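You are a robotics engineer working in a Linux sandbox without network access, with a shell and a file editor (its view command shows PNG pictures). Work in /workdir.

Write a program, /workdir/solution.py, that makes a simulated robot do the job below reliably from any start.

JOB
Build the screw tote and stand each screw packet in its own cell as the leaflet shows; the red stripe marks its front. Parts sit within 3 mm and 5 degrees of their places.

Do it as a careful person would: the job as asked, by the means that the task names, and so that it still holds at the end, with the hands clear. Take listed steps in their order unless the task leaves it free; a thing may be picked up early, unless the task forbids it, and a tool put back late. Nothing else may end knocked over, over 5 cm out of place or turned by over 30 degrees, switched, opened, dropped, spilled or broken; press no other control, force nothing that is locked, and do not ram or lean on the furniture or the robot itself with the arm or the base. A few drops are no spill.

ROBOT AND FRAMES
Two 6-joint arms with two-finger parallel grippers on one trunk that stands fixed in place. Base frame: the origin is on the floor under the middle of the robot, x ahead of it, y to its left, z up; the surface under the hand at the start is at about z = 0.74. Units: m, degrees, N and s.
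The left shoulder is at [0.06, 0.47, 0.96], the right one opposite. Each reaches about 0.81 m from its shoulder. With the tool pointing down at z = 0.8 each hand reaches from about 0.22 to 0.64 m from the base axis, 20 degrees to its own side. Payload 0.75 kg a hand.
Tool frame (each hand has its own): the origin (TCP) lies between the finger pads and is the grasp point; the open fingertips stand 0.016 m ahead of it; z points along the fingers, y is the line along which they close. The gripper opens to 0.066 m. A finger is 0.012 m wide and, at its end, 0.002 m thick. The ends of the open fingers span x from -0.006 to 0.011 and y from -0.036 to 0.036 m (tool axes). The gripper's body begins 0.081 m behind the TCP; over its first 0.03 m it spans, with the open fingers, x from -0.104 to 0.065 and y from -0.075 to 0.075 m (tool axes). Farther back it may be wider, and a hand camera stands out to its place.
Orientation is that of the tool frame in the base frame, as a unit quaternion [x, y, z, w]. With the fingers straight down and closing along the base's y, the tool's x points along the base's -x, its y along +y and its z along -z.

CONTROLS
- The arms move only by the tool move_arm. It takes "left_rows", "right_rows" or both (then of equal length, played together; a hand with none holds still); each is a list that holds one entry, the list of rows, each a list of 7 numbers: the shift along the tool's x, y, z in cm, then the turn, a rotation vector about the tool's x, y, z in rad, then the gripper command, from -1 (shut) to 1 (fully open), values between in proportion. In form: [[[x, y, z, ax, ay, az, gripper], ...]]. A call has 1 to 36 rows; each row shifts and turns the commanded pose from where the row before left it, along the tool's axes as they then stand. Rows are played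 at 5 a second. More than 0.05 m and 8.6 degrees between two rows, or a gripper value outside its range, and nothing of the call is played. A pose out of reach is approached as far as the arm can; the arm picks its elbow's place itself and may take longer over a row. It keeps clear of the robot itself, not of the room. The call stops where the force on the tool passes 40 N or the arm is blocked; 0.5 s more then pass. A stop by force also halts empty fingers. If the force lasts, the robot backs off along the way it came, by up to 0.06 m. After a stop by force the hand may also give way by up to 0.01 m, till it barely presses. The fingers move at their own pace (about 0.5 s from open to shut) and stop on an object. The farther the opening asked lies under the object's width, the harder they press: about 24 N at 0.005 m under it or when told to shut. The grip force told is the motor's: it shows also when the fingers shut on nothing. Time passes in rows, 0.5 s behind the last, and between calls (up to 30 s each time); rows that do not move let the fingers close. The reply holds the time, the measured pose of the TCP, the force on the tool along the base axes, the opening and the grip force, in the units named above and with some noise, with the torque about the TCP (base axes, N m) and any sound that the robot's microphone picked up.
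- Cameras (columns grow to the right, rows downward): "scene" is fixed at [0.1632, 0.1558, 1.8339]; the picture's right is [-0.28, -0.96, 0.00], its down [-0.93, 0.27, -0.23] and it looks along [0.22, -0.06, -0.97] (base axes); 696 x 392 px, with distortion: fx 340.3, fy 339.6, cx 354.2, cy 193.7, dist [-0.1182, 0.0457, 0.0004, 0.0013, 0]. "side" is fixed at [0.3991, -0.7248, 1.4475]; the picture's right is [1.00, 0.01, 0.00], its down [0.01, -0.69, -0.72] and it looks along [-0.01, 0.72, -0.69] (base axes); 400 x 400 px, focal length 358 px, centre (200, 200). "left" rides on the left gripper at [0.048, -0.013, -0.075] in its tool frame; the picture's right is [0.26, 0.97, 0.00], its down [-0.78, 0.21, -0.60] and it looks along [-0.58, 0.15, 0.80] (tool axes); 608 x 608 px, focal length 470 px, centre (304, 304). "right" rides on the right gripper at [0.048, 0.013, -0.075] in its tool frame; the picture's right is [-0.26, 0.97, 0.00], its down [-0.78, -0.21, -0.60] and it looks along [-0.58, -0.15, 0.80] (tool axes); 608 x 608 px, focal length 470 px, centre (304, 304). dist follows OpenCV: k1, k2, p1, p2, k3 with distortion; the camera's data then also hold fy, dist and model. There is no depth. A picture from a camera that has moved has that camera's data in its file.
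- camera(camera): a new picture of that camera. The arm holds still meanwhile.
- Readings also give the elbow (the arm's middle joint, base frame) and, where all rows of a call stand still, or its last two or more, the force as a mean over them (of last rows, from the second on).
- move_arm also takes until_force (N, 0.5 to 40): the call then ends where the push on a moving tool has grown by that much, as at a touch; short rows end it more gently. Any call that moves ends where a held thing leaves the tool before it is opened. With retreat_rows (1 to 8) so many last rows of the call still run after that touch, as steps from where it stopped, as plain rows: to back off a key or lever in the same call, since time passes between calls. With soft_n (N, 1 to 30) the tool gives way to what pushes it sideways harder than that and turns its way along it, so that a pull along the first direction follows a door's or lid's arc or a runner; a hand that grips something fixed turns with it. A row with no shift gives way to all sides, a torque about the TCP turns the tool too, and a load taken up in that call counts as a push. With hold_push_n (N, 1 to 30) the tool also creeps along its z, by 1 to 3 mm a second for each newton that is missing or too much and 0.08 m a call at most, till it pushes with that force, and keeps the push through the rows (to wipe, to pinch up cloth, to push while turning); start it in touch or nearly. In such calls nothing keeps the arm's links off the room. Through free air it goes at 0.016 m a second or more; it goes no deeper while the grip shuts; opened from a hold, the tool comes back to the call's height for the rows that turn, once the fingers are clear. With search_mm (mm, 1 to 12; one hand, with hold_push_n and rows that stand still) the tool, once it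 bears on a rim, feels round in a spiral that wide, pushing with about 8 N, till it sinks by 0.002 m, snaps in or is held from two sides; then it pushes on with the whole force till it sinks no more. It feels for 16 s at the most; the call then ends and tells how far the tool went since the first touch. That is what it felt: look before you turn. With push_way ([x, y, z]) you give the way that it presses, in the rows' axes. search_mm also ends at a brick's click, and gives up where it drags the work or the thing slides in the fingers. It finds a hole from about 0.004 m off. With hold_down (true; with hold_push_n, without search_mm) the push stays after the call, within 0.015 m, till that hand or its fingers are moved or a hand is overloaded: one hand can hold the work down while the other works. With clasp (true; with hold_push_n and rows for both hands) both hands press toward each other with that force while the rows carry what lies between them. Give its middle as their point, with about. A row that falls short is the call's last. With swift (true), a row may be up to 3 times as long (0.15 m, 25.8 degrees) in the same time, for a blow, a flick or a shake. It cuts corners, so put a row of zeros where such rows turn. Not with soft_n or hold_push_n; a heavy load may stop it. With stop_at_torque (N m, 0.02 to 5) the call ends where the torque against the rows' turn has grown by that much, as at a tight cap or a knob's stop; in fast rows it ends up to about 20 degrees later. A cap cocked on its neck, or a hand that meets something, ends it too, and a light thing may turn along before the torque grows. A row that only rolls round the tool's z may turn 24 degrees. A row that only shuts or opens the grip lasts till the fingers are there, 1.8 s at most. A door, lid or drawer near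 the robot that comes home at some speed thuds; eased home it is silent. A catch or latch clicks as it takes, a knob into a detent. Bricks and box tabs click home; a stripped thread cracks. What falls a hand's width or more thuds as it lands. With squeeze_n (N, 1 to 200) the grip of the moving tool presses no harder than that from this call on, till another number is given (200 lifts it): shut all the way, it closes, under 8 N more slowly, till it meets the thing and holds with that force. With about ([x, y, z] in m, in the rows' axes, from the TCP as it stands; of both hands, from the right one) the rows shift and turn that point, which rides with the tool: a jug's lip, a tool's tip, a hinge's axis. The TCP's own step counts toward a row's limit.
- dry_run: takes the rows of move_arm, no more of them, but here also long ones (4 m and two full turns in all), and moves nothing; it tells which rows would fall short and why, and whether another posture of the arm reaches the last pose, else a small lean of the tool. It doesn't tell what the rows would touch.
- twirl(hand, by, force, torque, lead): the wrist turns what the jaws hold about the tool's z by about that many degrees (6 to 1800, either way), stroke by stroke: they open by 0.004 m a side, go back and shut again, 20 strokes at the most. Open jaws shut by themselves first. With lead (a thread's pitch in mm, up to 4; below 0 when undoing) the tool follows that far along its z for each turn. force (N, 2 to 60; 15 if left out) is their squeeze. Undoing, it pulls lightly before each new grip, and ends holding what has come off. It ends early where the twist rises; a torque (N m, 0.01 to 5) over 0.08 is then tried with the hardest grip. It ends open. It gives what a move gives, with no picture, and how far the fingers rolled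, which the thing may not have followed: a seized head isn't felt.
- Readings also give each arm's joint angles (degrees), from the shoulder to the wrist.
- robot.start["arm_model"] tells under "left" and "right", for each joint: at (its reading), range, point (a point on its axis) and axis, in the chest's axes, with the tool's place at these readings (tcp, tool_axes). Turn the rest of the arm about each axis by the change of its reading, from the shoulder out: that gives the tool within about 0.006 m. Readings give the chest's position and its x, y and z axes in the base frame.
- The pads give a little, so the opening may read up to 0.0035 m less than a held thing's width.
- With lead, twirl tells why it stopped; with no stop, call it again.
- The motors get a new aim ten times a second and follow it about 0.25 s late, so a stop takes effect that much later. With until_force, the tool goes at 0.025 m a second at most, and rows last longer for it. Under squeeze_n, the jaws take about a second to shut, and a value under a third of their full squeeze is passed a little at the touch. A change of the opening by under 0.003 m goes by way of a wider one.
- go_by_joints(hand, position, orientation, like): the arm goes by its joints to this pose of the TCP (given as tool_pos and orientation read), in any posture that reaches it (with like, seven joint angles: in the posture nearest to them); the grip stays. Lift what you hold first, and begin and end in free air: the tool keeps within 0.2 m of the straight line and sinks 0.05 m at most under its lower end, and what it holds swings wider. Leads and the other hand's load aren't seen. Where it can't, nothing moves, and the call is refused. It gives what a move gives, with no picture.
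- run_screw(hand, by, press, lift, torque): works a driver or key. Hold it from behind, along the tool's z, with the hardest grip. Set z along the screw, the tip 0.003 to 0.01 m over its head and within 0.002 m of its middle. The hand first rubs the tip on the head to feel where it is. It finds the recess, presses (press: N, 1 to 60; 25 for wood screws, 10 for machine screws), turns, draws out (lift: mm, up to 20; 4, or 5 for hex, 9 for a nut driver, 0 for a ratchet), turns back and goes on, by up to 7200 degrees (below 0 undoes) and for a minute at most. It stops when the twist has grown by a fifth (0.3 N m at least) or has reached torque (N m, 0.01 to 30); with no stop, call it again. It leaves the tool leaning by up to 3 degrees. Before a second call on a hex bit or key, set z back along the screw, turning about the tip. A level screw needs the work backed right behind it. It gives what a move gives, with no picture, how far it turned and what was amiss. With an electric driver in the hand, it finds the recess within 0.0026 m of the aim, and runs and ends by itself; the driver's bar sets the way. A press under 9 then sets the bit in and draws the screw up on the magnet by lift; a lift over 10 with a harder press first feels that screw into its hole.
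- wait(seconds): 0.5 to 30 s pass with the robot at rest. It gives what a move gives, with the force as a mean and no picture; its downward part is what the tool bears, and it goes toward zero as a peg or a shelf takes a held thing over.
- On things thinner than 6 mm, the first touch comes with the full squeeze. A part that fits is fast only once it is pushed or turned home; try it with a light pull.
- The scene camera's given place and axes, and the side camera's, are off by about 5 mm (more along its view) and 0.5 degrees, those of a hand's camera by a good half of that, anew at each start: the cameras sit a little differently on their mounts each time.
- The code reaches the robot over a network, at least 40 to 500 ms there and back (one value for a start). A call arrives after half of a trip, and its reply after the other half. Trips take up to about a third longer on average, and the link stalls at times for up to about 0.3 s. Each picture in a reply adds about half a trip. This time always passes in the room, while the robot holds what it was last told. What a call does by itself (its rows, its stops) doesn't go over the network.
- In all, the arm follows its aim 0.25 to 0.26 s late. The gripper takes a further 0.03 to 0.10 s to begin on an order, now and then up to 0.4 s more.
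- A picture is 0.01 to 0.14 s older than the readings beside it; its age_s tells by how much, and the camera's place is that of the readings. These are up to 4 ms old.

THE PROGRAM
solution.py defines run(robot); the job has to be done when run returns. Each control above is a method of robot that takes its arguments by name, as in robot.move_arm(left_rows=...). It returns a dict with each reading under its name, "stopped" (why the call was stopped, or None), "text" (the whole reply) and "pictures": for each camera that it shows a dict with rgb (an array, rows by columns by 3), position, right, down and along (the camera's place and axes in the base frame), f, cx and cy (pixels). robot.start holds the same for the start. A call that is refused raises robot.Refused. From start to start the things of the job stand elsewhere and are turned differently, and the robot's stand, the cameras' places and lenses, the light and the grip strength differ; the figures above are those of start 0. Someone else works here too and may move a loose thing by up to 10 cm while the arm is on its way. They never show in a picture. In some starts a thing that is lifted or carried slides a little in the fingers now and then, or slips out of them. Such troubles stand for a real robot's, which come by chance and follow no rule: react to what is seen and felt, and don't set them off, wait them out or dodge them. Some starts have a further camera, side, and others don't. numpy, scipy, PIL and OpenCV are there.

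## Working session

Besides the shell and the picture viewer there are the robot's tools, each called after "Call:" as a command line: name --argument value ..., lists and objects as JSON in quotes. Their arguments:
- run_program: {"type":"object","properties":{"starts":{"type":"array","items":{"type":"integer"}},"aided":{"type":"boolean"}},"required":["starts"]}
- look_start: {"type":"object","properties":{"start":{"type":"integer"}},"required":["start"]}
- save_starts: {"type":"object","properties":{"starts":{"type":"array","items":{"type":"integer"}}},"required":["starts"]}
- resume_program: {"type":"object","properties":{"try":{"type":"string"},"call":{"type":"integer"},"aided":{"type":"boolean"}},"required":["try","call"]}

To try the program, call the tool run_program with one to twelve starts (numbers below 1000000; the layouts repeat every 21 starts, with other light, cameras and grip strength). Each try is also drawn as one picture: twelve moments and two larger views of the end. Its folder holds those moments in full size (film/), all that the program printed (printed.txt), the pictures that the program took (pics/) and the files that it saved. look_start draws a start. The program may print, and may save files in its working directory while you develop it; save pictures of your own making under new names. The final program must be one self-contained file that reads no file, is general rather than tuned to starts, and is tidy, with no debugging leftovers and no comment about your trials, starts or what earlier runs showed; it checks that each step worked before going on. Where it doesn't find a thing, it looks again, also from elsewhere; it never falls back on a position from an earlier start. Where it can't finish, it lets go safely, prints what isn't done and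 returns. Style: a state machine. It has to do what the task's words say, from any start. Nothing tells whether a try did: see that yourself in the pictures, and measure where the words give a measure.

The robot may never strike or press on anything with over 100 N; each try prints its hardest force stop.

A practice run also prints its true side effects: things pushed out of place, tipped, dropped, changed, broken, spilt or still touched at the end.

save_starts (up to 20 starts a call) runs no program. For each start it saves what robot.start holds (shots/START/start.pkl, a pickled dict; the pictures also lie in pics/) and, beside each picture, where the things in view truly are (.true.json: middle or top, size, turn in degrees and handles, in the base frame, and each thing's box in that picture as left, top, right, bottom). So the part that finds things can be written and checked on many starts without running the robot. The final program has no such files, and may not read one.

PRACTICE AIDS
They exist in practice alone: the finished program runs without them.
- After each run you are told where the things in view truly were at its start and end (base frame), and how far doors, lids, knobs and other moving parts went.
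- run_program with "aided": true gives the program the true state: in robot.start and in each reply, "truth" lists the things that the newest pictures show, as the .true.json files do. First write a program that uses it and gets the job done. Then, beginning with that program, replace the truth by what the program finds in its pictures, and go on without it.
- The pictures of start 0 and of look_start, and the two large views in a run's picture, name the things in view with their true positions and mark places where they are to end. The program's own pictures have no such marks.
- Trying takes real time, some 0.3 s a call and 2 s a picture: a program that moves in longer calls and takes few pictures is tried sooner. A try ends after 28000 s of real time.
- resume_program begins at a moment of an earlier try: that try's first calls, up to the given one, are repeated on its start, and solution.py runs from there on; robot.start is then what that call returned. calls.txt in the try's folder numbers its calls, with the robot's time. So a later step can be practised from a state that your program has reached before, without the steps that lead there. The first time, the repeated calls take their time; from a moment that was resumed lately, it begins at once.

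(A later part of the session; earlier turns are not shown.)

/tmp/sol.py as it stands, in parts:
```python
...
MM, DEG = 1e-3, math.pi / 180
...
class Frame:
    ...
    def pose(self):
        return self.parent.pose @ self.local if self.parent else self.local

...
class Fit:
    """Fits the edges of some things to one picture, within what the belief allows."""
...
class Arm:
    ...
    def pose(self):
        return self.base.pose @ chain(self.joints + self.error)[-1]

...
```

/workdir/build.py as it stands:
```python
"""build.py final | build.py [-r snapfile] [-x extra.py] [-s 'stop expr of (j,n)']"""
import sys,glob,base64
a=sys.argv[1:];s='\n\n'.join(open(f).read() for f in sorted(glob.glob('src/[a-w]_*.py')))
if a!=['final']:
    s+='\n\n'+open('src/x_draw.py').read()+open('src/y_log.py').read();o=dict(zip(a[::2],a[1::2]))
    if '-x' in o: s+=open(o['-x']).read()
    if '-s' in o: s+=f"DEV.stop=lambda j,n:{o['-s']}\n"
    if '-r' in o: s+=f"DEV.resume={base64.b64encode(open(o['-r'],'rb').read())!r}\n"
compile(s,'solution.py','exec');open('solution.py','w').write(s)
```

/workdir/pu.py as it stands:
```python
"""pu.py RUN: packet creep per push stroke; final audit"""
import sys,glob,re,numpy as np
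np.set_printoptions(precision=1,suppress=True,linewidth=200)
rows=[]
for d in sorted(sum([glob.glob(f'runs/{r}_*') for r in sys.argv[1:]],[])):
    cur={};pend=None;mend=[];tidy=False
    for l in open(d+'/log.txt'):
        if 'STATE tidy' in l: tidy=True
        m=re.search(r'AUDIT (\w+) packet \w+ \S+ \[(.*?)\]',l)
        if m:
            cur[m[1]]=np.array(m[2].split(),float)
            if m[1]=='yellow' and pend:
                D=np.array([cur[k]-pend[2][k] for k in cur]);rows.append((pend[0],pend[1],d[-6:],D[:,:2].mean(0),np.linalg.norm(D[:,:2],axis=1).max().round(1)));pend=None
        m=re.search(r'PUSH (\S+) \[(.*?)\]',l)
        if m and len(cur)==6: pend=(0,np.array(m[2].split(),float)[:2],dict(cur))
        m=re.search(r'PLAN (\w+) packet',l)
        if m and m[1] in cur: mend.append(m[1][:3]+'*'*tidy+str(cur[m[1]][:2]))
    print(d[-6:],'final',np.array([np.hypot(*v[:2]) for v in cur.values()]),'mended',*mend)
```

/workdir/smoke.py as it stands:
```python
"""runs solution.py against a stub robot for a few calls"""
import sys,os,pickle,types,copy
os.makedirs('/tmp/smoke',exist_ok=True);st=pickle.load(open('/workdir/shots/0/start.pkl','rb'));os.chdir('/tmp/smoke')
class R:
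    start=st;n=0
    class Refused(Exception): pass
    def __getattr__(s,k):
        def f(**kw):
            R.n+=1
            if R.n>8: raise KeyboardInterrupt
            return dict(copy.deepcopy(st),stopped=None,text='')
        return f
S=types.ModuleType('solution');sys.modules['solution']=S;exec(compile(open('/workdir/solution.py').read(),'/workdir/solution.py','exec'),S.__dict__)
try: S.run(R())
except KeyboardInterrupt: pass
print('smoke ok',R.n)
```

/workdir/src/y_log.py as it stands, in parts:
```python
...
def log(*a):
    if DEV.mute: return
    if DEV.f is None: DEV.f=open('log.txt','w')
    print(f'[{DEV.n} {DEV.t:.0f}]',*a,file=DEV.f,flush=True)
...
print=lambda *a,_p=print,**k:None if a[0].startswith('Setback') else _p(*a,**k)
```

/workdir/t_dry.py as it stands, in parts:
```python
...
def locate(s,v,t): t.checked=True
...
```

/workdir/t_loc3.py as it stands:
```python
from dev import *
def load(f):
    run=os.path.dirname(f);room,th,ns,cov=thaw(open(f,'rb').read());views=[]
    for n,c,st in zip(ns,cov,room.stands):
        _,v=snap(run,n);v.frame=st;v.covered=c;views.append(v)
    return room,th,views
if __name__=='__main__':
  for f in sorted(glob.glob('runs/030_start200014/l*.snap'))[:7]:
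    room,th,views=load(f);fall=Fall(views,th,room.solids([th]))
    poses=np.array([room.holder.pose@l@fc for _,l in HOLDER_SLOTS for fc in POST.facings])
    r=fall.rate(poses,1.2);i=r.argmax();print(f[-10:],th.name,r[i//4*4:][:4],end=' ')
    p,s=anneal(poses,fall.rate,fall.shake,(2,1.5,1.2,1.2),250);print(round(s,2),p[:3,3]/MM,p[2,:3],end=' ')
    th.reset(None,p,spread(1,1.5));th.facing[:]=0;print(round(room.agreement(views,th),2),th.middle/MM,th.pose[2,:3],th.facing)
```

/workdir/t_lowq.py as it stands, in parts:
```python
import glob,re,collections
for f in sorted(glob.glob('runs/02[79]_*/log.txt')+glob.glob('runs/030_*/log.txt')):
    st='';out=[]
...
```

```bash
cd /workdir && cat > t_loc4.py <<'E'
from t_loc3 import *
fs=sorted(glob.glob('runs/02[89]_*/l*.snap')+glob.glob('runs/030_*/l*.snap'))[-36:]
for f in fs[int(sys.argv[1])::2]:
    room,th,views=load(f);t=time.time();room.locate(views,th);n=int(f[-9:-5])
    old=[l for l in open(os.path.dirname(f)+'/log.txt') if l.startswith(f'[{n} ') and 'LOCATE' in l][0]
    print(f[5:8],f[-17:-5],th.name,th.checked,(th.middle/MM).round(),th.pose[2,:3],[round(float(Fit(v,[th],room.present).quality),2) for v in views],f'{time.time()-t:.0f}s','| was','True' in old,old.split('->')[1].strip().replace('  ',' '),flush=True)
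E
export OMP_NUM_THREADS=1 OPENBLAS_NUM_THREADS=1; python3 t_loc4.py 0 > /tmp/a0 & python3 t_loc4.py 1 > /tmp/a1; wait; cat /tmp/a0 /tmp/a1 | sort
```

```text
028 tart64/l0251 post True [ 338. -145.  751.] [-0.  1.  0.] [0.95, 0.92, 1.0] 6s | was True [ 338. -145. 751.] [-0. 1. -0.] [0.95, 0.92, 0.99]
028 tart65/l0105 post True [ 324. -146.  751.] [-1. -0.  0.] [1.0, 0.98, 0.94] 6s | was True [ 324. -146. 751.] [ 0. -1. 0.] [0.94, 0.83, 0.92]
028 tart65/l0173 rail True [434. 171. 800.] [0.   0.01 1.  ] [0.97, 0.93, 0.99] 5s | was True [434. 171. 801.] [0.  0.01 1. ] [0.97, 0.93, 0.98]
028 tart65/l0428 divider True [515. 242. 790.] [-0.  0.  1.] [0.97, 0.94, 0.91] 5s | was True [515. 242. 789.] [-0. -0. 1.] [0.97, 0.93, 0.9]
028 tart65/l0482 divider True [556. 230. 766.] [-0.    1.   -0.01] [0.93, 0.81, 0.97] 5s | was True [556. 230. 766.] [-0. 1. -0.] [0.95, 0.86, 0.95]
028 tart65/l0527 divider True [339. -50. 761.] [ 0.   -1.   -0.02] [0.95, 0.87, 0.96] 5s | was True [339. -51. 761.] [-0.  1.  -0.01] [0.84, 0.85, 0.95]
028 tart65/l0661 long wall True [380. 129. 743.] [-0. -1. -0.] [1.0, 0.97, 0.96] 5s | was True [380. 129. 743.] [ 0. 1. -0.] [1.0, 0.98, 0.97]
028 tart65/l0735 short wall True [451. 208. 785.] [-0.  0.  1.] [1.0, 0.97, 0.92] 4s | was True [451. 208. 785.] [ 0.  -0.01 1. ] [1.0, 0.95, 0.89]
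028 tart65/l0802 short wall True [505. 528. 762.] [-0.  0.  1.] [0.95, 0.87, 1.0] 5s | was True [505. 528. 762.] [ 0. 0. -1.] [0.98, 0.87, 1.0]
028 tart65/l0955 rail True [486. 345. 748.] [-0. -0.  1.] [1.0, 1.0, 1.0] 5s | was True [486. 345. 748.] [-0. 0. -1.] [1.0, 1.0, 1.0]
028 tart65/l1092 blue packet True [521.  96. 773.] [-0. -0. -1.] [0.99, 0.99, 0.92] 6s | was True [521. 96. 773.] [ 0. 0. -1.] [0.97, 0.97, 0.92]
028 tart66/l0085 rail True [ 493. -332.  748.] [0. 0. 1.] [1.0, 0.8, 0.36] 5s | was True [ 493. -332. 748.] [ 0. -0. -1.] [1.0, 0.8, 0.36]
028 tart66/l0313 divider True [570. 395. 774.] [ 0. -0.  1.] [1.0, 0.9, 0.99] 5s | was True [570. 393. 788.] [-0.1 0.  1. ] [0.93, 0.85, 0.39]
028 tart66/l0339 divider True [571. 394. 774.] [-0.  0.  1.] [1.0, 0.85, 0.96] 5s | was False [569. 396. 788.] [-0.11 0.  0.99] [0.77, 0.6, 0.46]
028 tart66/l0354 divider True [571. 394. 774.] [-0.  0.  1.] [0.95, 1.0, 0.95] 5s | was True [571. 393. 774.] [-0.01 0.01 1. ] [0.96, 0.96, 0.94]
028 tart66/l0405 divider True [629. 391. 780.] [-0.    0.75  0.66] [1.0, 0.99, 0.91] 5s | was True [629. 390. 780.] [-0.  0.75 0.66] [1.0, 0.66, 0.91]
029 200007/l0677 orange packet True [ 397. -264.  773.] [ 0. -0.  1.] [1.0, 1.0, 0.86] 7s | was True [ 397. -264. 773.] [ 0. -0. 1.] [1.0, 1.0, 0.86]
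029 200007/l0705 orange packet True [ 398. -279.  773.] [-0. -0.  1.] [1.0, 0.92, 0.89] 6s | was True [ 398. -279. 773.] [-0. -0. -1.] [1.0, 1.0, 0.89]
029 200007/l0885 blue packet True [ 592. -126.  773.] [-0. -0. -1.] [0.97, 0.93, 0.97] 7s | was True [ 592. -125. 773.] [-0. -0. -1.] [0.97, 0.89, 0.95]
029 200013/l0351 divider True [514. 213. 766.] [-0. -0.  1.] [1.0, 0.96, 0.97] 6s | was True [514. 213. 766.] [-0. -0. 1.] [1.0, 0.96, 0.97]
029 200016/l0820 blue packet True [ 517. -205.  773.] [-0. -0. -1.] [1.0, 0.74, 0.93] 6s | was True [ 517. -205. 773.] [-0. -0. -1.] [1.0, 0.85, 0.96]
029 200019/l0702 orange packet True [ 614. -277.  773.] [ 0. -0.  1.] [1.0, 1.0, 0.98] 6s | was True [ 614. -278. 773.] [ 0. -0. 1.] [1.0, 1.0, 0.96]
029 200019/l0886 purple packet True [503.  25. 773.] [-0. -0. -1.] [0.92, 0.99, 0.9] 6s | was True [503. 24. 773.] [-0. -0. -1.] [0.92, 0.99, 0.9]
029 200022/l0574 rail True [410. 585. 748.] [-0. -0.  1.] [1.0, 1.0, 1.0] 5s | was True [410. 585. 748.] [-0. -0. 1.] [1.0, 1.0, 1.0]
030 200005/l0726 rail True [364. 592. 748.] [-0. -0.  1.] [0.96, 0.88, 0.92] 5s | was True [364. 592. 748.] [-0. -0. 1.] [0.97, 0.86, 0.93]
030 200014/l0085 post True [406.  28. 785.] [-0. -0.  1.] [0.89, 0.88, 0.97] 5s | was True [406. 27. 789.] [-0.08 0.06 1. ] [0.93, 0.5, 0.69]
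030 200014/l0103 post True [408.  30. 785.] [-0. -0.  1.] [1.0, 0.98, 0.98] 5s | was False [405. 27. 788.] [-0.07 0.05 1. ] [0.85, 1.0, 0.95]
030 200014/l0118 post True [409.  29. 785.] [0.01 0.01 1.  ] [0.77, 0.98, 0.97] 5s | was True [410. 27. 786.] [-0.13 -0.1  0.99] [0.92, 0.38, 0.81]
030 200014/l0164 post False [744. 108. 778.] [-0.  0.  1.] [0.38, 0.29, 0.26] 5s | was False [744. 108. 778.] [-0. 0. 1.] [0.37, 0.33, 0.32]
030 200014/l0176 post True [408.  31. 785.] [0.01 0.   1.  ] [0.68, 0.82, 0.84] 5s | was False [408. 30. 785.] [0. 0. 1.] [0.47, 0.71, 0.64]
030 200014/l0191 post True [408.  30. 785.] [-0. -0.  1.] [0.91, 0.99, 0.99] 6s | was True [408. 30. 790.] [0.02 0.  1. ] [0.95, 0.71, 0.61]
030 200014/l0375 post True [ 624. -479.  786.] [-0.  0.  1.] [1.0, 0.96, 0.96] 5s | was True [ 624. -479. 786.] [-0. 0. 1.] [1.0, 0.98, 0.96]
030 200024/l0830 orange packet True [ 622. -241.  773.] [ 0. -0.  1.] [1.0, 0.99, 0.97] 7s | was True [ 622. -241. 773.] [ 0. 0. -1.] [1.0, 0.99, 0.97]
030 200024/l0865 orange packet True [495.  -9. 773.] [ 0.  0. -1.] [0.99, 0.82, 0.88] 6s | was True [495. -8. 773.] [-0. 0. 1.] [0.99, 0.81, 0.87]
030 200024/l0939 red packet True [ 297. -218.  773.] [-0. -0.  1.] [1.0, 1.0, 0.99] 6s | was True [ 297. -218. 773.] [-0. -0. 1.] [1.0, 1.0, 0.99]
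030 200028/l0873 orange packet True [ 469. -312.  773.] [0. 0. 1.] [1.0, 0.87, 1.0] 7s | was True [ 469. -312. 773.] [0. 0. 1.] [1.0, 0.89, 1.0]
```

```bash
cd /workdir && export OMP_NUM_THREADS=1 OPENBLAS_NUM_THREADS=1 && (python3 t_dry.py $(ls runs/030_start200024/s*make_room.snap | head -1) > /tmp/a0 2>&1 & python3 t_dry.py $(ls runs/030_start200008/s*make_room.snap | head -1); wait; cat /tmp/a0) && python3 build.py -x x1.py && python3 smoke.py 2>&1 | tail -3 && rm -rf src_031 && cp -r src src_031 && awk 'length>120{print FILENAME": "FNR}' src/[a-w]_*.py
```

```text
200008 posL raiL raiR purR holL floL posR posL45 posR posL divL divL lonL lonL shoL shoL30 hanL raiR15 raiL15 oraR yelR30* yelR15 purR bluR30* bluL15 redR15 greR push[70.  0.]@[253.  20. 749.] push[60.  0.]@[331.  20. 749.] holL | open 0 real~22min cpu53
200024 posR posL raiL raiR greR holL floL posR posR posL15 posL divL divL lonL lonL shoL shoL30 hanL raiR15 raiL15 yelR15 oraR15* oraR redR15 bluR30* bluL15 purR30* purR greR push[70.  0.]@[253.  20. 749.] push[60.  0.]@[331.  20. 749.] holL | open 0 real~23min cpu57
smoke ok 9
```

Call:
run_program --starts '[200025,200026,200027,200029,200030,200031,200032,200033,200034,200035,200044,200045]'

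```text
start 200025: the program ran to its end; ended at 1880 s after 1005 calls; force stops 0; side effects: none; picture: runs/031_start200025/film.png
truly, at the start (base frame, m): tote floor middle [0.514, 0.067, 0.749], turned -91.0 degrees; grooved corner post middle [0.297, 0.346, 0.778], turned -127.0 degrees; grooved corner post middle [0.374, -0.128, 0.778], turned -45.0 degrees; grooved corner post middle [0.506, -0.138, 0.778], turned -160.0 degrees; grooved corner post middle [0.446, -0.192, 0.778], turned -165.0 degrees; long side board middle [0.378, 0.306, 0.77], turned -62.0 degrees; short end board middle [0.449, 0.343, 0.77], turned -62.0 degrees; notched divider middle [0.519, 0.381, 0.774], turned -62.0 degrees; cap rail middle [0.264, 0.212, 0.748], turned -92.0 degrees; long side board middle [0.413, 0.324, 0.77], turned -62.0 degrees; short end board middle [0.484, 0.362, 0.77], turned -62.0 degrees; notched divider middle [0.555, 0.399, 0.774], turned -62.0 degrees; cap rail middle [0.28, -0.015, 0.748], turned -99.0 degrees; handle board middle [0.59, 0.418, 0.806], turned -62.0 degrees; red screw packet middle [0.603, -0.125, 0.773], turned -74.0 degrees; yellow screw packet middle [0.409, -0.382, 0.773], turned 177.0 degrees
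truly, at the end (base frame, m): tote floor middle [0.46, 0.005, 0.749], turned -90.0 degrees; grooved corner post middle [0.522, 0.113, 0.782], turned 0.0 degrees; grooved corner post middle [0.398, 0.112, 0.782], turned 90.0 degrees; grooved corner post middle [0.399, -0.102, 0.782], turned -180.0 degrees; grooved corner post middle [0.523, -0.101, 0.782], turned -90.0 degrees; long side board middle [0.398, 0.006, 0.78], turned 90.0 degrees; short end board middle [0.459, 0.112, 0.78], turned 1.0 degrees; notched divider middle [0.46, 0.038, 0.774], turned 0.0 degrees; cap rail middle [0.46, 0.113, 0.811], turned -180.0 degrees; long side board middle [0.522, 0.006, 0.78], turned -90.0 degrees; short end board middle [0.46, -0.102, 0.78], turned -180.0 degrees; notched divider middle [0.46, -0.028, 0.774], turned -180.0 degrees; cap rail middle [0.461, -0.102, 0.811], turned 0.0 degrees; handle board middle [0.46, 0.006, 0.816], turned -90.0 degrees; red screw packet middle [0.432, 0.072, 0.791], turned -90.0 degrees; yellow screw packet middle [0.432, 0.006, 0.791], turned 90.0 degrees
The tote is built and filled.

start 200026: the program ran to its end; ended at 2105 s after 1006 calls; force stops 0; side effects: none; picture: runs/031_start200026/film.png
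truly, at the start (base frame, m): tote floor middle [0.491, 0.053, 0.749], turned -83.0 degrees; grooved corner post middle [0.429, 0.304, 0.778], turned 85.0 degrees; grooved corner post middle [0.35, 0.123, 0.784], turned -91.0 degrees; grooved corner post middle [0.567, -0.151, 0.778], turned 63.0 degrees; grooved corner post middle [0.396, -0.174, 0.778], turned 82.0 degrees; long side board middle [0.318, 0.406, 0.77], turned -85.0 degrees; short end board middle [0.398, 0.412, 0.77], turned -85.0 degrees; notched divider middle [0.478, 0.418, 0.774], turned -85.0 degrees; cap rail middle [0.261, 0.166, 0.748], turned -92.0 degrees; long side board middle [0.358, 0.409, 0.77], turned -85.0 degrees; short end board middle [0.438, 0.415, 0.77], turned -85.0 degrees; notched divider middle [0.517, 0.422, 0.774], turned -85.0 degrees; cap rail middle [0.297, -0.08, 0.748], turned 31.0 degrees; handle board middle [0.557, 0.425, 0.806], turned -85.0 degrees; red screw packet middle [0.628, -0.131, 0.773], turned 62.0 degrees; yellow screw packet middle [0.488, -0.131, 0.773], turned -52.0 degrees
truly, at the end (base frame, m): tote floor middle [0.467, 0.03, 0.749], turned -89.0 degrees; grooved corner post middle [0.403, 0.136, 0.782], turned 91.0 degrees; grooved corner post middle [0.527, 0.138, 0.782], turned 1.0 degrees; grooved corner post middle [0.53, -0.077, 0.782], turned -89.0 degrees; grooved corner post middle [0.406, -0.078, 0.782], turned -179.0 degrees; long side board middle [0.404, 0.029, 0.78], turned 91.0 degrees; short end board middle [0.465, 0.136, 0.78], turned 1.0 degrees; notched divider middle [0.466, 0.062, 0.774], turned 1.0 degrees; cap rail middle [0.465, 0.137, 0.811], turned -179.0 degrees; long side board middle [0.529, 0.03, 0.78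], turned -89.0 degrees; short end board middle [0.468, -0.078, 0.78], turned -179.0 degrees; notched divider middle [0.467, -0.004, 0.774], turned 1.0 degrees; cap rail middle [0.469, -0.077, 0.811], turned 0.0 degrees; handle board middle [0.467, 0.029, 0.816], turned -89.0 degrees; red screw packet middle [0.436, 0.096, 0.791], turned 91.0 degrees; yellow screw packet middle [0.438, 0.03, 0.791], turned -89.0 degrees
The tote is built and filled.

start 200027: the program ran to its end; ended at 1888 s after 957 calls; force stops 0; side effects: none; picture: runs/031_start200027/film.png
truly, at the start (base frame, m): tote floor middle [0.552, -0.067, 0.749], turned -90.0 degrees; grooved corner post middle [0.482, 0.119, 0.778], turned 31.0 degrees; grooved corner post middle [0.41, 0.087, 0.778], turned -75.0 degrees; grooved corner post middle [0.317, 0.006, 0.778], turned 54.0 degrees; grooved corner post middle [0.329, -0.114, 0.778], turned 34.0 degrees; long side board middle [0.373, 0.22, 0.77], turned -86.0 degrees; short end board middle [0.453, 0.226, 0.77], turned -86.0 degrees; notched divider middle [0.533, 0.232, 0.774], turned -86.0 degrees; cap rail middle [0.313, 0.125, 0.748], turned 91.0 degrees; long side board middle [0.413, 0.223, 0.77], turned -86.0 degrees; short end board middle [0.493, 0.229, 0.77], turned -86.0 degrees; notched divider middle [0.573, 0.235, 0.774], turned -86.0 degrees; cap rail middle [0.491, -0.254, 0.748], turned -7.0 degrees; handle board middle [0.613, 0.237, 0.806], turned -86.0 degrees; red screw packet middle [0.539, -0.487, 0.773], turned 47.0 degrees; yellow screw packet middle [0.38, -0.335, 0.773], turned 69.0 degrees
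truly, at the end (base frame, m): tote floor middle [0.52, -0.032, 0.749], turned -89.0 degrees; grooved corner post middle [0.456, 0.074, 0.782], turned 91.0 degrees; grooved corner post middle [0.58, 0.076, 0.782], turned 1.0 degrees; grooved corner post middle [0.583, -0.139, 0.782], turned -89.0 degrees; grooved corner post middle [0.459, -0.141, 0.782], turned -179.0 degrees; long side board middle [0.457, -0.033, 0.78], turned 91.0 degrees; short end board middle [0.518, 0.075, 0.78], turned 1.0 degrees; notched divider middle [0.519, 0.001, 0.774], turned 1.0 degrees; cap rail middle [0.519, 0.075, 0.811], turned -179.0 degrees; long side board middle [0.582, -0.031, 0.78], turned 91.0 degrees; short end board middle [0.521, -0.14, 0.78], turned 1.0 degrees; notched divider middle [0.52, -0.065, 0.774], turned 1.0 degrees; cap rail middle [0.522, -0.14, 0.811], turned 1.0 degrees; handle board middle [0.52, -0.033, 0.816], turned -89.0 degrees; red screw packet middle [0.489, 0.033, 0.791], turned -89.0 degrees; yellow screw packet middle [0.491, -0.033, 0.791], turned -89.0 degrees
The tote is built and filled.

start 200029: the program ran to its end; ended at 1698 s after 954 calls; force stops 0; side effects: none; picture: runs/031_start200029/film.png
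truly, at the start (base frame, m): tote floor middle [0.473, 0.08, 0.749], turned -89.0 degrees; grooved corner post middle [0.35, 0.133, 0.784], turned -90.0 degrees; grooved corner post middle [0.625, 0.038, 0.778], turned -101.0 degrees; grooved corner post middle [0.389, -0.283, 0.778], turned -3.0 degrees; grooved corner post middle [0.512, -0.101, 0.778], turned -180.0 degrees; long side board middle [0.349, 0.327, 0.77], turned -96.0 degrees; short end board middle [0.429, 0.319, 0.77], turned -96.0 degrees; notched divider middle [0.508, 0.31, 0.774], turned -96.0 degrees; cap rail middle [0.297, 0.209, 0.748], turned -87.0 degrees; long side board middle [0.389, 0.323, 0.77], turned -96.0 degrees; short end board middle [0.469, 0.314, 0.77], turned -96.0 degrees; notched divider middle [0.548, 0.306, 0.774], turned -96.0 degrees; cap rail middle [0.275, -0.003, 0.748], turned 83.0 degrees; handle board middle [0.588, 0.301, 0.806], turned -96.0 degrees; red screw packet middle [0.591, -0.147, 0.773], turned 141.0 degrees; yellow screw packet middle [0.693, -0.304, 0.773], turned -178.0 degrees
truly, at the end (base frame, m): tote floor middle [0.474, 0.04, 0.749], turned -89.0 degrees; grooved corner post middle [0.534, 0.148, 0.782], turned 1.0 degrees; grooved corner post middle [0.41, 0.146, 0.782], turned 91.0 degrees; grooved corner post middle [0.538, -0.067, 0.782], turned -89.0 degrees; grooved corner post middle [0.414, -0.069, 0.782], turned -179.0 degrees; long side board middle [0.536, 0.042, 0.78], turned -89.0 degrees; short end board middle [0.471, 0.147, 0.78], turned 1.0 degrees; notched divider middle [0.473, 0.072, 0.774], turned 1.0 degrees; cap rail middle [0.472, 0.148, 0.811], turned 1.0 degrees; long side board middle [0.412, 0.039,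 0.78], turned 91.0 degrees; short end board middle [0.475, -0.068, 0.78], turned -179.0 degrees; notched divider middle [0.474, 0.006, 0.774], turned 1.0 degrees; cap rail middle [0.476, -0.068, 0.811], turned -179.0 degrees; handle board middle [0.473, 0.04, 0.816], turned -89.0 degrees; red screw packet middle [0.443, 0.106, 0.791], turned 91.0 degrees; yellow screw packet middle [0.444, 0.038, 0.791], turned 91.0 degrees
The tote is built and filled.

start 200030: the program ran to its end; ended at 1935 s after 941 calls; force stops 0; side effects: none; picture: runs/031_start200030/film.png
truly, at the start (base frame, m): tote floor middle [0.471, 0.026, 0.749], turned -90.0 degrees; grooved corner post middle [0.397, -0.169, 0.778], turned 76.0 degrees; grooved corner post middle [0.598, 0.01, 0.778], turned 170.0 degrees; grooved corner post middle [0.517, -0.16, 0.778], turned -31.0 degrees; grooved corner post middle [0.371, -0.295, 0.778], turned 5.0 degrees; long side board middle [0.375, 0.277, 0.77], turned -69.0 degrees; short end board middle [0.449, 0.306, 0.77], turned -69.0 degrees; notched divider middle [0.524, 0.334, 0.774], turned -69.0 degrees; cap rail middle [0.284, 0.176, 0.748], turned -77.0 degrees; long side board middle [0.412, 0.291, 0.77], turned -69.0 degrees; short end board middle [0.487, 0.32, 0.77], turned -69.0 degrees; notched divider middle [0.561, 0.349, 0.774], turned -69.0 degrees; cap rail middle [0.278, -0.092, 0.748], turned -75.0 degrees; handle board middle [0.599, 0.363, 0.806], turned -69.0 degrees; red screw packet middle [0.414, -0.233, 0.773], turned 111.0 degrees; yellow screw packet middle [0.316, -0.398, 0.773], turned -144.0 degrees
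truly, at the end (base frame, m): tote floor middle [0.468, 0.003, 0.749], turned -89.0 degrees; grooved corner post middle [0.408, -0.105, 0.782], turned -179.0 degrees; grooved corner post middle [0.404, 0.109, 0.782], turned 91.0 degrees; grooved corner post middle [0.532, -0.103, 0.782], turned -89.0 degrees; grooved corner post middle [0.528, 0.111, 0.782], turned 1.0 degrees; long side board middle [0.405, 0.001, 0.78], turned 91.0 degrees; short end board middle [0.465, 0.11, 0.78], turned 1.0 degrees; notched divider middle [0.467, 0.036, 0.774], turned 1.0 degrees; cap rail middle [0.465, 0.11, 0.811], turned -179.0 degrees; long side board middle [0.53, 0.004, 0.78], turned -89.0 degrees; short end board middle [0.47, -0.104, 0.78], turned 1.0 degrees; notched divider middle [0.468, -0.03, 0.774], turned 1.0 degrees; cap rail middle [0.471, -0.105, 0.811], turned 1.0 degrees; handle board middle [0.468, 0.002, 0.816], turned -89.0 degrees; red screw packet middle [0.437, 0.069, 0.791], turned 91.0 degrees; yellow screw packet middle [0.44, 0.003, 0.791], turned 91.0 degrees
The tote is built and filled.

start 200031: the program ran to its end; ended at 1640 s after 877 calls; force stops 0; side effects: none; picture: runs/031_start200031/film.png
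truly, at the start (base frame, m): tote floor middle [0.533, 0.023, 0.749], turned -96.0 degrees; grooved corner post middle [0.489, 0.465, 0.778], turned 68.0 degrees; grooved corner post middle [0.527, -0.238, 0.778], turned 162.0 degrees; grooved corner post middle [0.51, 0.216, 0.778], turned 160.0 degrees; grooved corner post middle [0.378, -0.371, 0.778], turned -31.0 degrees; long side board middle [0.327, 0.323, 0.77], turned -91.0 degrees; short end board middle [0.406, 0.321, 0.77], turned -91.0 degrees; notched divider middle [0.486, 0.319, 0.774], turned -91.0 degrees; cap rail middle [0.273, 0.169, 0.748], turned 87.0 degrees; long side board middle [0.367, 0.322, 0.77], turned -91.0 degrees; short end board middle [0.446, 0.32, 0.77], turned -91.0 degrees; notched divider middle [0.526, 0.318, 0.774], turned -91.0 degrees; cap rail middle [0.274, -0.052, 0.748], turned -96.0 degrees; handle board middle [0.566, 0.317, 0.806], turned -91.0 degrees; red screw packet middle [0.361, -0.224, 0.773], turned 65.0 degrees; yellow screw packet middle [0.363, -0.308, 0.773], turned -175.0 degrees
truly, at the end (base frame, m): tote floor middle [0.469, 0.012, 0.749], turned -90.0 degrees; grooved corner post middle [0.53, 0.119, 0.782], turned 0.0 degrees; grooved corner post middle [0.407, -0.096, 0.782], turned -180.0 degrees; grooved corner post middle [0.406, 0.119, 0.782], turned 90.0 degrees; grooved corner post middle [0.531, -0.095, 0.782], turned -90.0 degrees; long side board middle [0.531, 0.012, 0.78], turned -90.0 degrees; short end board middle [0.468, 0.119, 0.78], turned 1.0 degrees; notched divider middle [0.469, 0.044, 0.774], turned 0.0 degrees; cap rail middle [0.469, 0.12, 0.811], turned 0.0 degrees; long side board middle [0.407, 0.012, 0.78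], turned 90.0 degrees; short end board middle [0.469, -0.096, 0.78], turned -180.0 degrees; notched divider middle [0.469, -0.022, 0.774], turned 0.0 degrees; cap rail middle [0.469, -0.096, 0.811], turned -180.0 degrees; handle board middle [0.469, 0.012, 0.816], turned -90.0 degrees; red screw packet middle [0.44, 0.078, 0.791], turned -89.0 degrees; yellow screw packet middle [0.44, 0.011, 0.791], turned 90.0 degrees
The tote is built and filled.

start 200032: the program ran to its end; ended at 2150 s after 985 calls; force stops 0; side effects: none; picture: runs/031_start200032/film.png
truly, at the start (base frame, m): tote floor middle [0.497, -0.048, 0.749], turned -85.0 degrees; grooved corner post middle [0.338, 0.119, 0.778], turned 69.0 degrees; grooved corner post middle [0.275, -0.214, 0.778], turned -169.0 degrees; grooved corner post middle [0.614, -0.248, 0.778], turned -134.0 degrees; grooved corner post middle [0.698, -0.246, 0.778], turned 49.0 degrees; long side board middle [0.361, 0.258, 0.77], turned -95.0 degrees; short end board middle [0.441, 0.251, 0.77], turned -95.0 degrees; notched divider middle [0.52, 0.244, 0.774], turned -95.0 degrees; cap rail middle [0.285, 0.154, 0.748], turned 93.0 degrees; long side board middle [0.401, 0.255, 0.77], turned -95.0 degrees; short end board middle [0.48, 0.248, 0.77], turned -95.0 degrees; notched divider middle [0.56, 0.24, 0.774], turned -95.0 degrees; cap rail middle [0.282, -0.095, 0.748], turned -99.0 degrees; handle board middle [0.6, 0.237, 0.806], turned -95.0 degrees; red screw packet middle [0.526, -0.359, 0.773], turned -122.0 degrees; yellow screw packet middle [0.354, -0.484, 0.773], turned -178.0 degrees
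truly, at the end (base frame, m): tote floor middle [0.465, -0.017, 0.749], turned -91.0 degrees; grooved corner post middle [0.405, 0.091, 0.782], turned 89.0 degrees; grooved corner post middle [0.401, -0.123, 0.782], turned 179.0 degrees; grooved corner post middle [0.525, -0.126, 0.782], turned -91.0 degrees; grooved corner post middle [0.529, 0.089, 0.782], turned -1.0 degrees; long side board middle [0.403, -0.016, 0.78], turned 89.0 degrees; short end board middle [0.467, 0.09, 0.78], turned -1.0 degrees; notched divider middle [0.465, 0.015, 0.775], turned -1.0 degrees; cap rail middle [0.468, 0.09, 0.811], turned 179.0 degrees; long side board middle [0.526, -0.018, 0.78], turned 89.0 degrees; short end board middle [0.462, -0.125, 0.78], turned -1.0 degrees; notched divider middle [0.464, -0.051, 0.774], turned 179.0 degrees; cap rail middle [0.462, -0.125, 0.811], turned 179.0 degrees; handle board middle [0.465, -0.018, 0.816], turned -91.0 degrees; red screw packet middle [0.438, 0.051, 0.791], turned 89.0 degrees; yellow screw packet middle [0.437, -0.017, 0.791], turned 88.0 degrees
The tote is built and filled.

start 200033: the program ran to its end; ended at 1987 s after 982 calls; force stops 1, the hardest at 40 N; side effects: none; picture: runs/031_start200033/film.png
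truly, at the start (base frame, m): tote floor middle [0.549, 0.006, 0.749], turned -91.0 degrees; grooved corner post middle [0.519, 0.185, 0.778], turned 45.0 degrees; grooved corner post middle [0.387, 0.137, 0.778], turned 86.0 degrees; grooved corner post middle [0.338, -0.265, 0.778], turned 62.0 degrees; grooved corner post middle [0.462, -0.268, 0.778], turned 44.0 degrees; long side board middle [0.367, 0.346, 0.77], turned -105.0 degrees; short end board middle [0.444, 0.326, 0.77], turned -105.0 degrees; notched divider middle [0.522, 0.306, 0.774], turned -105.0 degrees; cap rail middle [0.311, 0.105, 0.748], turned -90.0 degrees; long side board middle [0.406, 0.336, 0.77], turned -105.0 degrees; short end board middle [0.483, 0.316, 0.77], turned -105.0 degrees; notched divider middle [0.56, 0.296, 0.774], turned -105.0 degrees; cap rail middle [0.34, -0.083, 0.748], turned -97.0 degrees; handle board middle [0.599, 0.286, 0.806], turned -105.0 degrees; red screw packet middle [0.565, -0.302, 0.773], turned 7.0 degrees; yellow screw packet middle [0.407, -0.351, 0.773], turned 86.0 degrees
truly, at the end (base frame, m): tote floor middle [0.521, 0.002, 0.749], turned -91.0 degrees; grooved corner post middle [0.461, 0.11, 0.782], turned 89.0 degrees; grooved corner post middle [0.585, 0.108, 0.782], turned -1.0 degrees; grooved corner post middle [0.457, -0.104, 0.782], turned 179.0 degrees; grooved corner post middle [0.581, -0.107, 0.782], turned -91.0 degrees; long side board middle [0.583, 0.001, 0.78], turned 89.0 degrees; short end board middle [0.522, 0.109, 0.78], turned -1.0 degrees; notched divider middle [0.521, 0.034, 0.774], turned -1.0 degrees; cap rail middle [0.522, 0.11, 0.811], turned -1.0 degrees; long side board middle [0.459, 0.004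, 0.78], turned -91.0 degrees; short end board middle [0.518, -0.105, 0.78], turned 179.0 degrees; notched divider middle [0.52, -0.032, 0.774], turned -1.0 degrees; cap rail middle [0.519, -0.106, 0.811], turned 179.0 degrees; handle board middle [0.521, 0.001, 0.816], turned -91.0 degrees; red screw packet middle [0.494, 0.068, 0.791], turned 90.0 degrees; yellow screw packet middle [0.493, 0.003, 0.791], turned -91.0 degrees
The tote is built and filled.

start 200034: the program ran to its end; ended at 1929 s after 903 calls; force stops 0; side effects: none; picture: runs/031_start200034/film.png
truly, at the start (base frame, m): tote floor middle [0.549, 0.023, 0.749], turned -88.0 degrees; grooved corner post middle [0.498, 0.232, 0.778], turned 147.0 degrees; grooved corner post middle [0.354, 0.144, 0.778], turned 145.0 degrees; grooved corner post middle [0.675, -0.165, 0.778], turned -136.0 degrees; grooved corner post middle [0.394, 0.226, 0.778], turned -11.0 degrees; long side board middle [0.369, 0.356, 0.77], turned -90.0 degrees; short end board middle [0.449, 0.356, 0.77], turned -90.0 degrees; notched divider middle [0.529, 0.356, 0.774], turned -90.0 degrees; cap rail middle [0.306, 0.128, 0.748], turned 93.0 degrees; long side board middle [0.409, 0.356, 0.77], turned -90.0 degrees; short end board middle [0.489, 0.356, 0.77], turned -90.0 degrees; notched divider middle [0.569, 0.356, 0.774], turned -90.0 degrees; cap rail middle [0.375, -0.188, 0.748], turned 2.0 degrees; handle board middle [0.609, 0.356, 0.806], turned -90.0 degrees; red screw packet middle [0.485, -0.274, 0.773], turned 81.0 degrees; yellow screw packet middle [0.568, -0.194, 0.773], turned 125.0 degrees
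truly, at the end (base frame, m): tote floor middle [0.52, -0.004, 0.749], turned -92.0 degrees; grooved corner post middle [0.586, 0.101, 0.782], turned -2.0 degrees; grooved corner post middle [0.453, -0.108, 0.782], turned 178.0 degrees; grooved corner post middle [0.577, -0.113, 0.782], turned -92.0 degrees; grooved corner post middle [0.462, 0.105, 0.782], turned 88.0 degrees; long side board middle [0.458, -0.002, 0.78], turned -92.0 degrees; short end board middle [0.524, 0.103, 0.78], turned -2.0 degrees; notched divider middle [0.521, 0.029, 0.774], turned -2.0 degrees; cap rail middle [0.523, 0.104, 0.811], turned 178.0 degrees; long side board middle [0.582, -0.006, 0.78], turned 88.0 degrees; short end board middle [0.515, -0.111, 0.78], turned 178.0 degrees; notched divider middle [0.518, -0.037, 0.774], turned -2.0 degrees; cap rail middle [0.516, -0.111, 0.811], turned 177.0 degrees; handle board middle [0.519, -0.004, 0.816], turned -93.0 degrees; red screw packet middle [0.494, 0.064, 0.791], turned -92.0 degrees; yellow screw packet middle [0.49, -0.002, 0.791], turned 88.0 degrees
The tote is built and filled.

start 200035: the program ran to its end; ended at 2098 s after 1063 calls; force stops 0; side effects: none; picture: runs/031_start200035/film.png
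truly, at the start (base frame, m): tote floor middle [0.578, 0.113, 0.749], turned -101.0 degrees; grooved corner post middle [0.384, -0.053, 0.778], turned -92.0 degrees; grooved corner post middle [0.392, 0.26, 0.778], turned -41.0 degrees; grooved corner post middle [0.344, -0.245, 0.778], turned 163.0 degrees; grooved corner post middle [0.398, 0.027, 0.784], turned -89.0 degrees; long side board middle [0.401, 0.446, 0.77], turned -97.0 degrees; short end board middle [0.48, 0.437, 0.77], turned -97.0 degrees; notched divider middle [0.56, 0.427, 0.774], turned -97.0 degrees; cap rail middle [0.318, 0.18, 0.748], turned 110.0 degrees; long side board middle [0.44, 0.441, 0.77], turned -97.0 degrees; short end board middle [0.52, 0.432, 0.77], turned -97.0 degrees; notched divider middle [0.599, 0.423, 0.774], turned -97.0 degrees; cap rail middle [0.327, -0.026, 0.748], turned -106.0 degrees; handle board middle [0.639, 0.418, 0.806], turned -97.0 degrees; red screw packet middle [0.441, -0.25, 0.773], turned -14.0 degrees; yellow screw packet middle [0.615, -0.264, 0.773], turned 159.0 degrees
truly, at the end (base frame, m): tote floor middle [0.516, 0.04, 0.749], turned -90.0 degrees; grooved corner post middle [0.578, -0.067, 0.782], turned -90.0 degrees; grooved corner post middle [0.454, 0.148, 0.782], turned 90.0 degrees; grooved corner post middle [0.454, -0.067, 0.782], turned 180.0 degrees; grooved corner post middle [0.578, 0.147, 0.782], turned 0.0 degrees; long side board middle [0.454, 0.04, 0.78], turned -90.0 degrees; short end board middle [0.515, 0.148, 0.78], turned 0.0 degrees; notched divider middle [0.516, 0.073, 0.774], turned 0.0 degrees; cap rail middle [0.516, 0.148, 0.811], turned 180.0 degrees; long side board middle [0.578, 0.04, 0.78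], turned -90.0 degrees; short end board middle [0.515, -0.067, 0.78], turned 180.0 degrees; notched divider middle [0.516, 0.008, 0.774], turned 0.0 degrees; cap rail middle [0.516, -0.067, 0.811], turned 0.0 degrees; handle board middle [0.515, 0.041, 0.816], turned -90.0 degrees; red screw packet middle [0.486, 0.107, 0.791], turned -90.0 degrees; yellow screw packet middle [0.486, 0.041, 0.791], turned 89.0 degrees
The tote is built and filled.

start 200044: the program ran to its end; ended at 1698 s after 988 calls; force stops 0; side effects: none; picture: runs/031_start200044/film.png
truly, at the start (base frame, m): tote floor middle [0.534, 0.046, 0.749], turned -91.0 degrees; grooved corner post middle [0.383, 0.209, 0.778], turned -48.0 degrees; grooved corner post middle [0.669, 0.018, 0.778], turned 5.0 degrees; grooved corner post middle [0.411, 0.003, 0.784], turned -89.0 degrees; grooved corner post middle [0.637, -0.115, 0.778], turned -28.0 degrees; long side board middle [0.315, 0.339, 0.77], turned -86.0 degrees; short end board middle [0.395, 0.345, 0.77], turned -86.0 degrees; notched divider middle [0.475, 0.35, 0.774], turned -86.0 degrees; cap rail middle [0.335, 0.078, 0.748], turned -112.0 degrees; long side board middle [0.355, 0.342, 0.77], turned -86.0 degrees; short end board middle [0.435, 0.348, 0.77], turned -86.0 degrees; notched divider middle [0.515, 0.353, 0.774], turned -86.0 degrees; cap rail middle [0.522, -0.209, 0.748], turned 99.0 degrees; handle board middle [0.555, 0.356, 0.806], turned -86.0 degrees; red screw packet middle [0.494, -0.346, 0.773], turned -73.0 degrees; yellow screw packet middle [0.642, -0.22, 0.773], turned 132.0 degrees
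truly, at the end (base frame, m): tote floor middle [0.529, -0.002, 0.749], turned -92.0 degrees; grooved corner post middle [0.47, 0.107, 0.782], turned 88.0 degrees; grooved corner post middle [0.593, 0.103, 0.782], turned -2.0 degrees; grooved corner post middle [0.463, -0.107, 0.782], turned 178.0 degrees; grooved corner post middle [0.587, -0.111, 0.782], turned -92.0 degrees; long side board middle [0.59, -0.004, 0.78], turned 88.0 degrees; short end board middle [0.531, 0.105, 0.78], turned -2.0 degrees; notched divider middle [0.53, 0.031, 0.774], turned -2.0 degrees; cap rail middle [0.532, 0.106, 0.811], turned -2.0 degrees; long side board middle [0.466, -0.001, 0.78], turned -92.0 degrees; short end board middle [0.525, -0.109, 0.78], turned -2.0 degrees; notched divider middle [0.528, -0.035, 0.774], turned -2.0 degrees; cap rail middle [0.526, -0.11, 0.811], turned 178.0 degrees; handle board middle [0.529, -0.002, 0.816], turned -92.0 degrees; red screw packet middle [0.503, 0.066, 0.791], turned -91.0 degrees; yellow screw packet middle [0.501, -0.001, 0.791], turned 88.0 degrees
The tote is built and filled.

start 200045: the program ran to its end; ended at 1929 s after 1089 calls; force stops 0; side effects: none; picture: runs/031_start200045/film.png
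truly, at the start (base frame, m): tote floor middle [0.473, 0.124, 0.749], turned -87.0 degrees; grooved corner post middle [0.598, 0.28, 0.778], turned 161.0 degrees; grooved corner post middle [0.347, 0.183, 0.784], turned -93.0 degrees; grooved corner post middle [0.336, 0.002, 0.778], turned 87.0 degrees; grooved corner post middle [0.348, -0.148, 0.778], turned -101.0 degrees; long side board middle [0.351, 0.42, 0.77], turned -80.0 degrees; short end board middle [0.43, 0.434, 0.77], turned -80.0 degrees; notched divider middle [0.509, 0.447, 0.774], turned -80.0 degrees; cap rail middle [0.278, 0.236, 0.748], turned -100.0 degrees; long side board middle [0.391, 0.427, 0.77], turned -80.0 degrees; short end board middle [0.47, 0.441, 0.77], turned -80.0 degrees; notched divider middle [0.548, 0.454, 0.774], turned -80.0 degrees; cap rail middle [0.269, -0.001, 0.748], turned -90.0 degrees; handle board middle [0.588, 0.461, 0.806], turned -80.0 degrees; red screw packet middle [0.277, -0.183, 0.773], turned -129.0 degrees; yellow screw packet middle [0.388, -0.234, 0.773], turned -149.0 degrees
truly, at the end (base frame, m): tote floor middle [0.457, 0.015, 0.749], turned -92.0 degrees; grooved corner post middle [0.523, 0.12, 0.782], turned -2.0 degrees; grooved corner post middle [0.4, 0.125, 0.782], turned 88.0 degrees; grooved corner post middle [0.514, -0.095, 0.782], turned -92.0 degrees; grooved corner post middle [0.391, -0.09, 0.782], turned 178.0 degrees; long side board middle [0.395, 0.017, 0.78], turned 88.0 degrees; short end board middle [0.461, 0.122, 0.78], turned -2.0 degrees; notched divider middle [0.459, 0.048, 0.774], turned -2.0 degrees; cap rail middle [0.461, 0.123, 0.811], turned -2.0 degrees; long side board middle [0.519, 0.012,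 0.78], turned -92.0 degrees; short end board middle [0.452, -0.092, 0.78], turned 178.0 degrees; notched divider middle [0.455, -0.018, 0.774], turned -2.0 degrees; cap rail middle [0.453, -0.092, 0.811], turned 178.0 degrees; handle board middle [0.457, 0.015, 0.816], turned -93.0 degrees; red screw packet middle [0.432, 0.083, 0.791], turned 87.0 degrees; yellow screw packet middle [0.429, 0.016, 0.791], turned 88.0 degrees
The tote is built and filled.
```

```bash
cd /workdir
python3 st.py 031 4; python3 pu.py 031; for k in rail post divider long short; do python3 ins.py $k 031 | tail -1; done; cat tr.py; cat > ends.py <<'E'
import sys,glob,cv2,numpy as np
ims=[]
for d in sorted(glob.glob(f'runs/{sys.argv[1]}_*')):
    f=sorted(glob.glob(d+'/film/*'));print(d[-6:],end=' ')
    ims.append(cv2.imread([x for x in f if x.endswith(('png','jpg'))][-1]))
print([x.split('/')[-1] for x in f],ims[0].shape)
E
python3 ends.py 031
```

```text
200025: posR0/87#7@196 oraR0/48#6@657 purR0/122#5@710 greR0/69#6@751 redR15/45#5@793 [1006 1879] END real 2740
200026: posR15/54#7@222 lonL0/138#6@386 shoL0/121#6@458 yelR15/54#6@704 <820 left arm stopped: stopped in row 7 (left hand): held thing l> purR0/130#5@911 [1007 2104] END real 3054
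200027: [958 1888] END real 2658
200029: redR30/76#6@751 greR0/118#6@852 [955 1698] END real 2605
200030: lonL0/116#6@336 greR0/117#5@730 [942 1935] END real 2789
200031: <114 purple packet has moved> <850 left arm stopped: stopped in row 8 (left hand): held thing l> [878 1640] END real 2385
200032: posL15/61#5@258 <526 left arm stopped: stopped in row 17 (left hand): held thing > <667 right arm stopped: stopped in row 10 (right hand): held thin> [986 2150] END real 2928
200033: shoL0/107#6@346 oraR0/109#9@665 redR15/61#5@780 <873 right arm stopped: stopped in row 6 (right hand): force on t> [983 1987] END real 2842
200034: posL0/104#5@138 raiL0/117#6@538 greR0/114#5@650 <873 left arm stopped: stopped in row 15 (left hand): held thing > [904 1929] END real 2722
200035: <142 left arm stopped: stopped in row 9 (left hand): held thing l> purR0/65#5@805 redL15/53#6@926 [1064 2098] END real 2946
200044: <98 blue packet has moved> lonL15/127#7@409 oraR0/53#5@684 redR15/109#6@815 bluL15/41#5@889 [989 1698] END real 2646
200045: posL15/71#7@272 lonL0/131#6@395 lonL0/123#6@436 raiR15/86#6@594 yelR15/106#5@694 redR15/116#12@792 bluL15/53#5@898 purR0/102#5@958 [1090 1929] END real 2881
200025 final [1.4 0.3 1.  1.2 0.4 2.1] mended yel[-1.5 -1.3] gre[ 0.3 -1.9]
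200026 final [0.5 0.9 1.  0.9 1.1 1.4] mended
200027 final [0.2 0.4 1.2 0.9 0.5 0.4] mended red[-2.2  0.1]
200029 final [1.1 1.  1.1 1.4 1.  0.6] mended
200030 final [0.4 0.5 0.4 0.9 1.5 0.4] mended pur[-2.  1.]
200031 final [0.6 0.6 0.2 0.8 0.9 0.8] mended
200032 final [1.1 0.4 1.2 0.8 0.7 1. ] mended gre[1.6 1.5]
200033 final [1.9 0.4 0.6 0.9 0.3 0.9] mended
200034 final [0.4 1.3 0.4 0.9 0.6 0. ] mended
200035 final [0.9 1.2 1.3 1.5 0.7 1.2] mended yel[-2.1 -0.4]
200044 final [1.4 0.7 1.2 0.4 1.4 1.2] mended
200045 final [1.  0.6 0.4 1.1 1.7 0.5] mended
packet {0: 8, 1: 69, 2: 1, 3: 2} rate 0.92
packet {0: 8, 1: 69, 2: 1, 3: 2} rate 0.92
packet {0: 8, 1: 69, 2: 1, 3: 2} rate 0.92
packet {0: 8, 1: 69, 2: 1, 3: 2} rate 0.92
packet {0: 8, 1: 69, 2: 1, 3: 2} rate 0.92
"""truth rows copied from the reply: floor x y yaw | rails | packets"""
import numpy as np,sys
np.set_printoptions(precision=1,suppress=True)
for l in sys.stdin:
    n,*v=l.split();v=np.array(v,float);f=v[:2];a,b=v[2:4],v[4:6];u=(a-b)/np.linalg.norm(a-b);w=np.array([u[1],-u[0]]);o=[]
    f=(f+(a+b)/2)/2
    for p in v[6:].reshape(-1,2):
        x,y=(p-f)@u,(p-f)@w;o.append(np.hypot(x-66.5*round(x/66.5),abs(y)-28))
    print(n,np.array(o))
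200025 200026 200027 200029 200030 200031 200032 200033 200034 200035 200044 200045 ['00_0s.png', '01_77s.png', '02_204s.png', '03_348s.png', '04_523s.png', '05_688s.png', '06_947s.png', '07_1211s.png', '08_1313s.png', '09_1500s.png', '10_1711s.png', '11_1929s.png'] (400, 640, 3)
```

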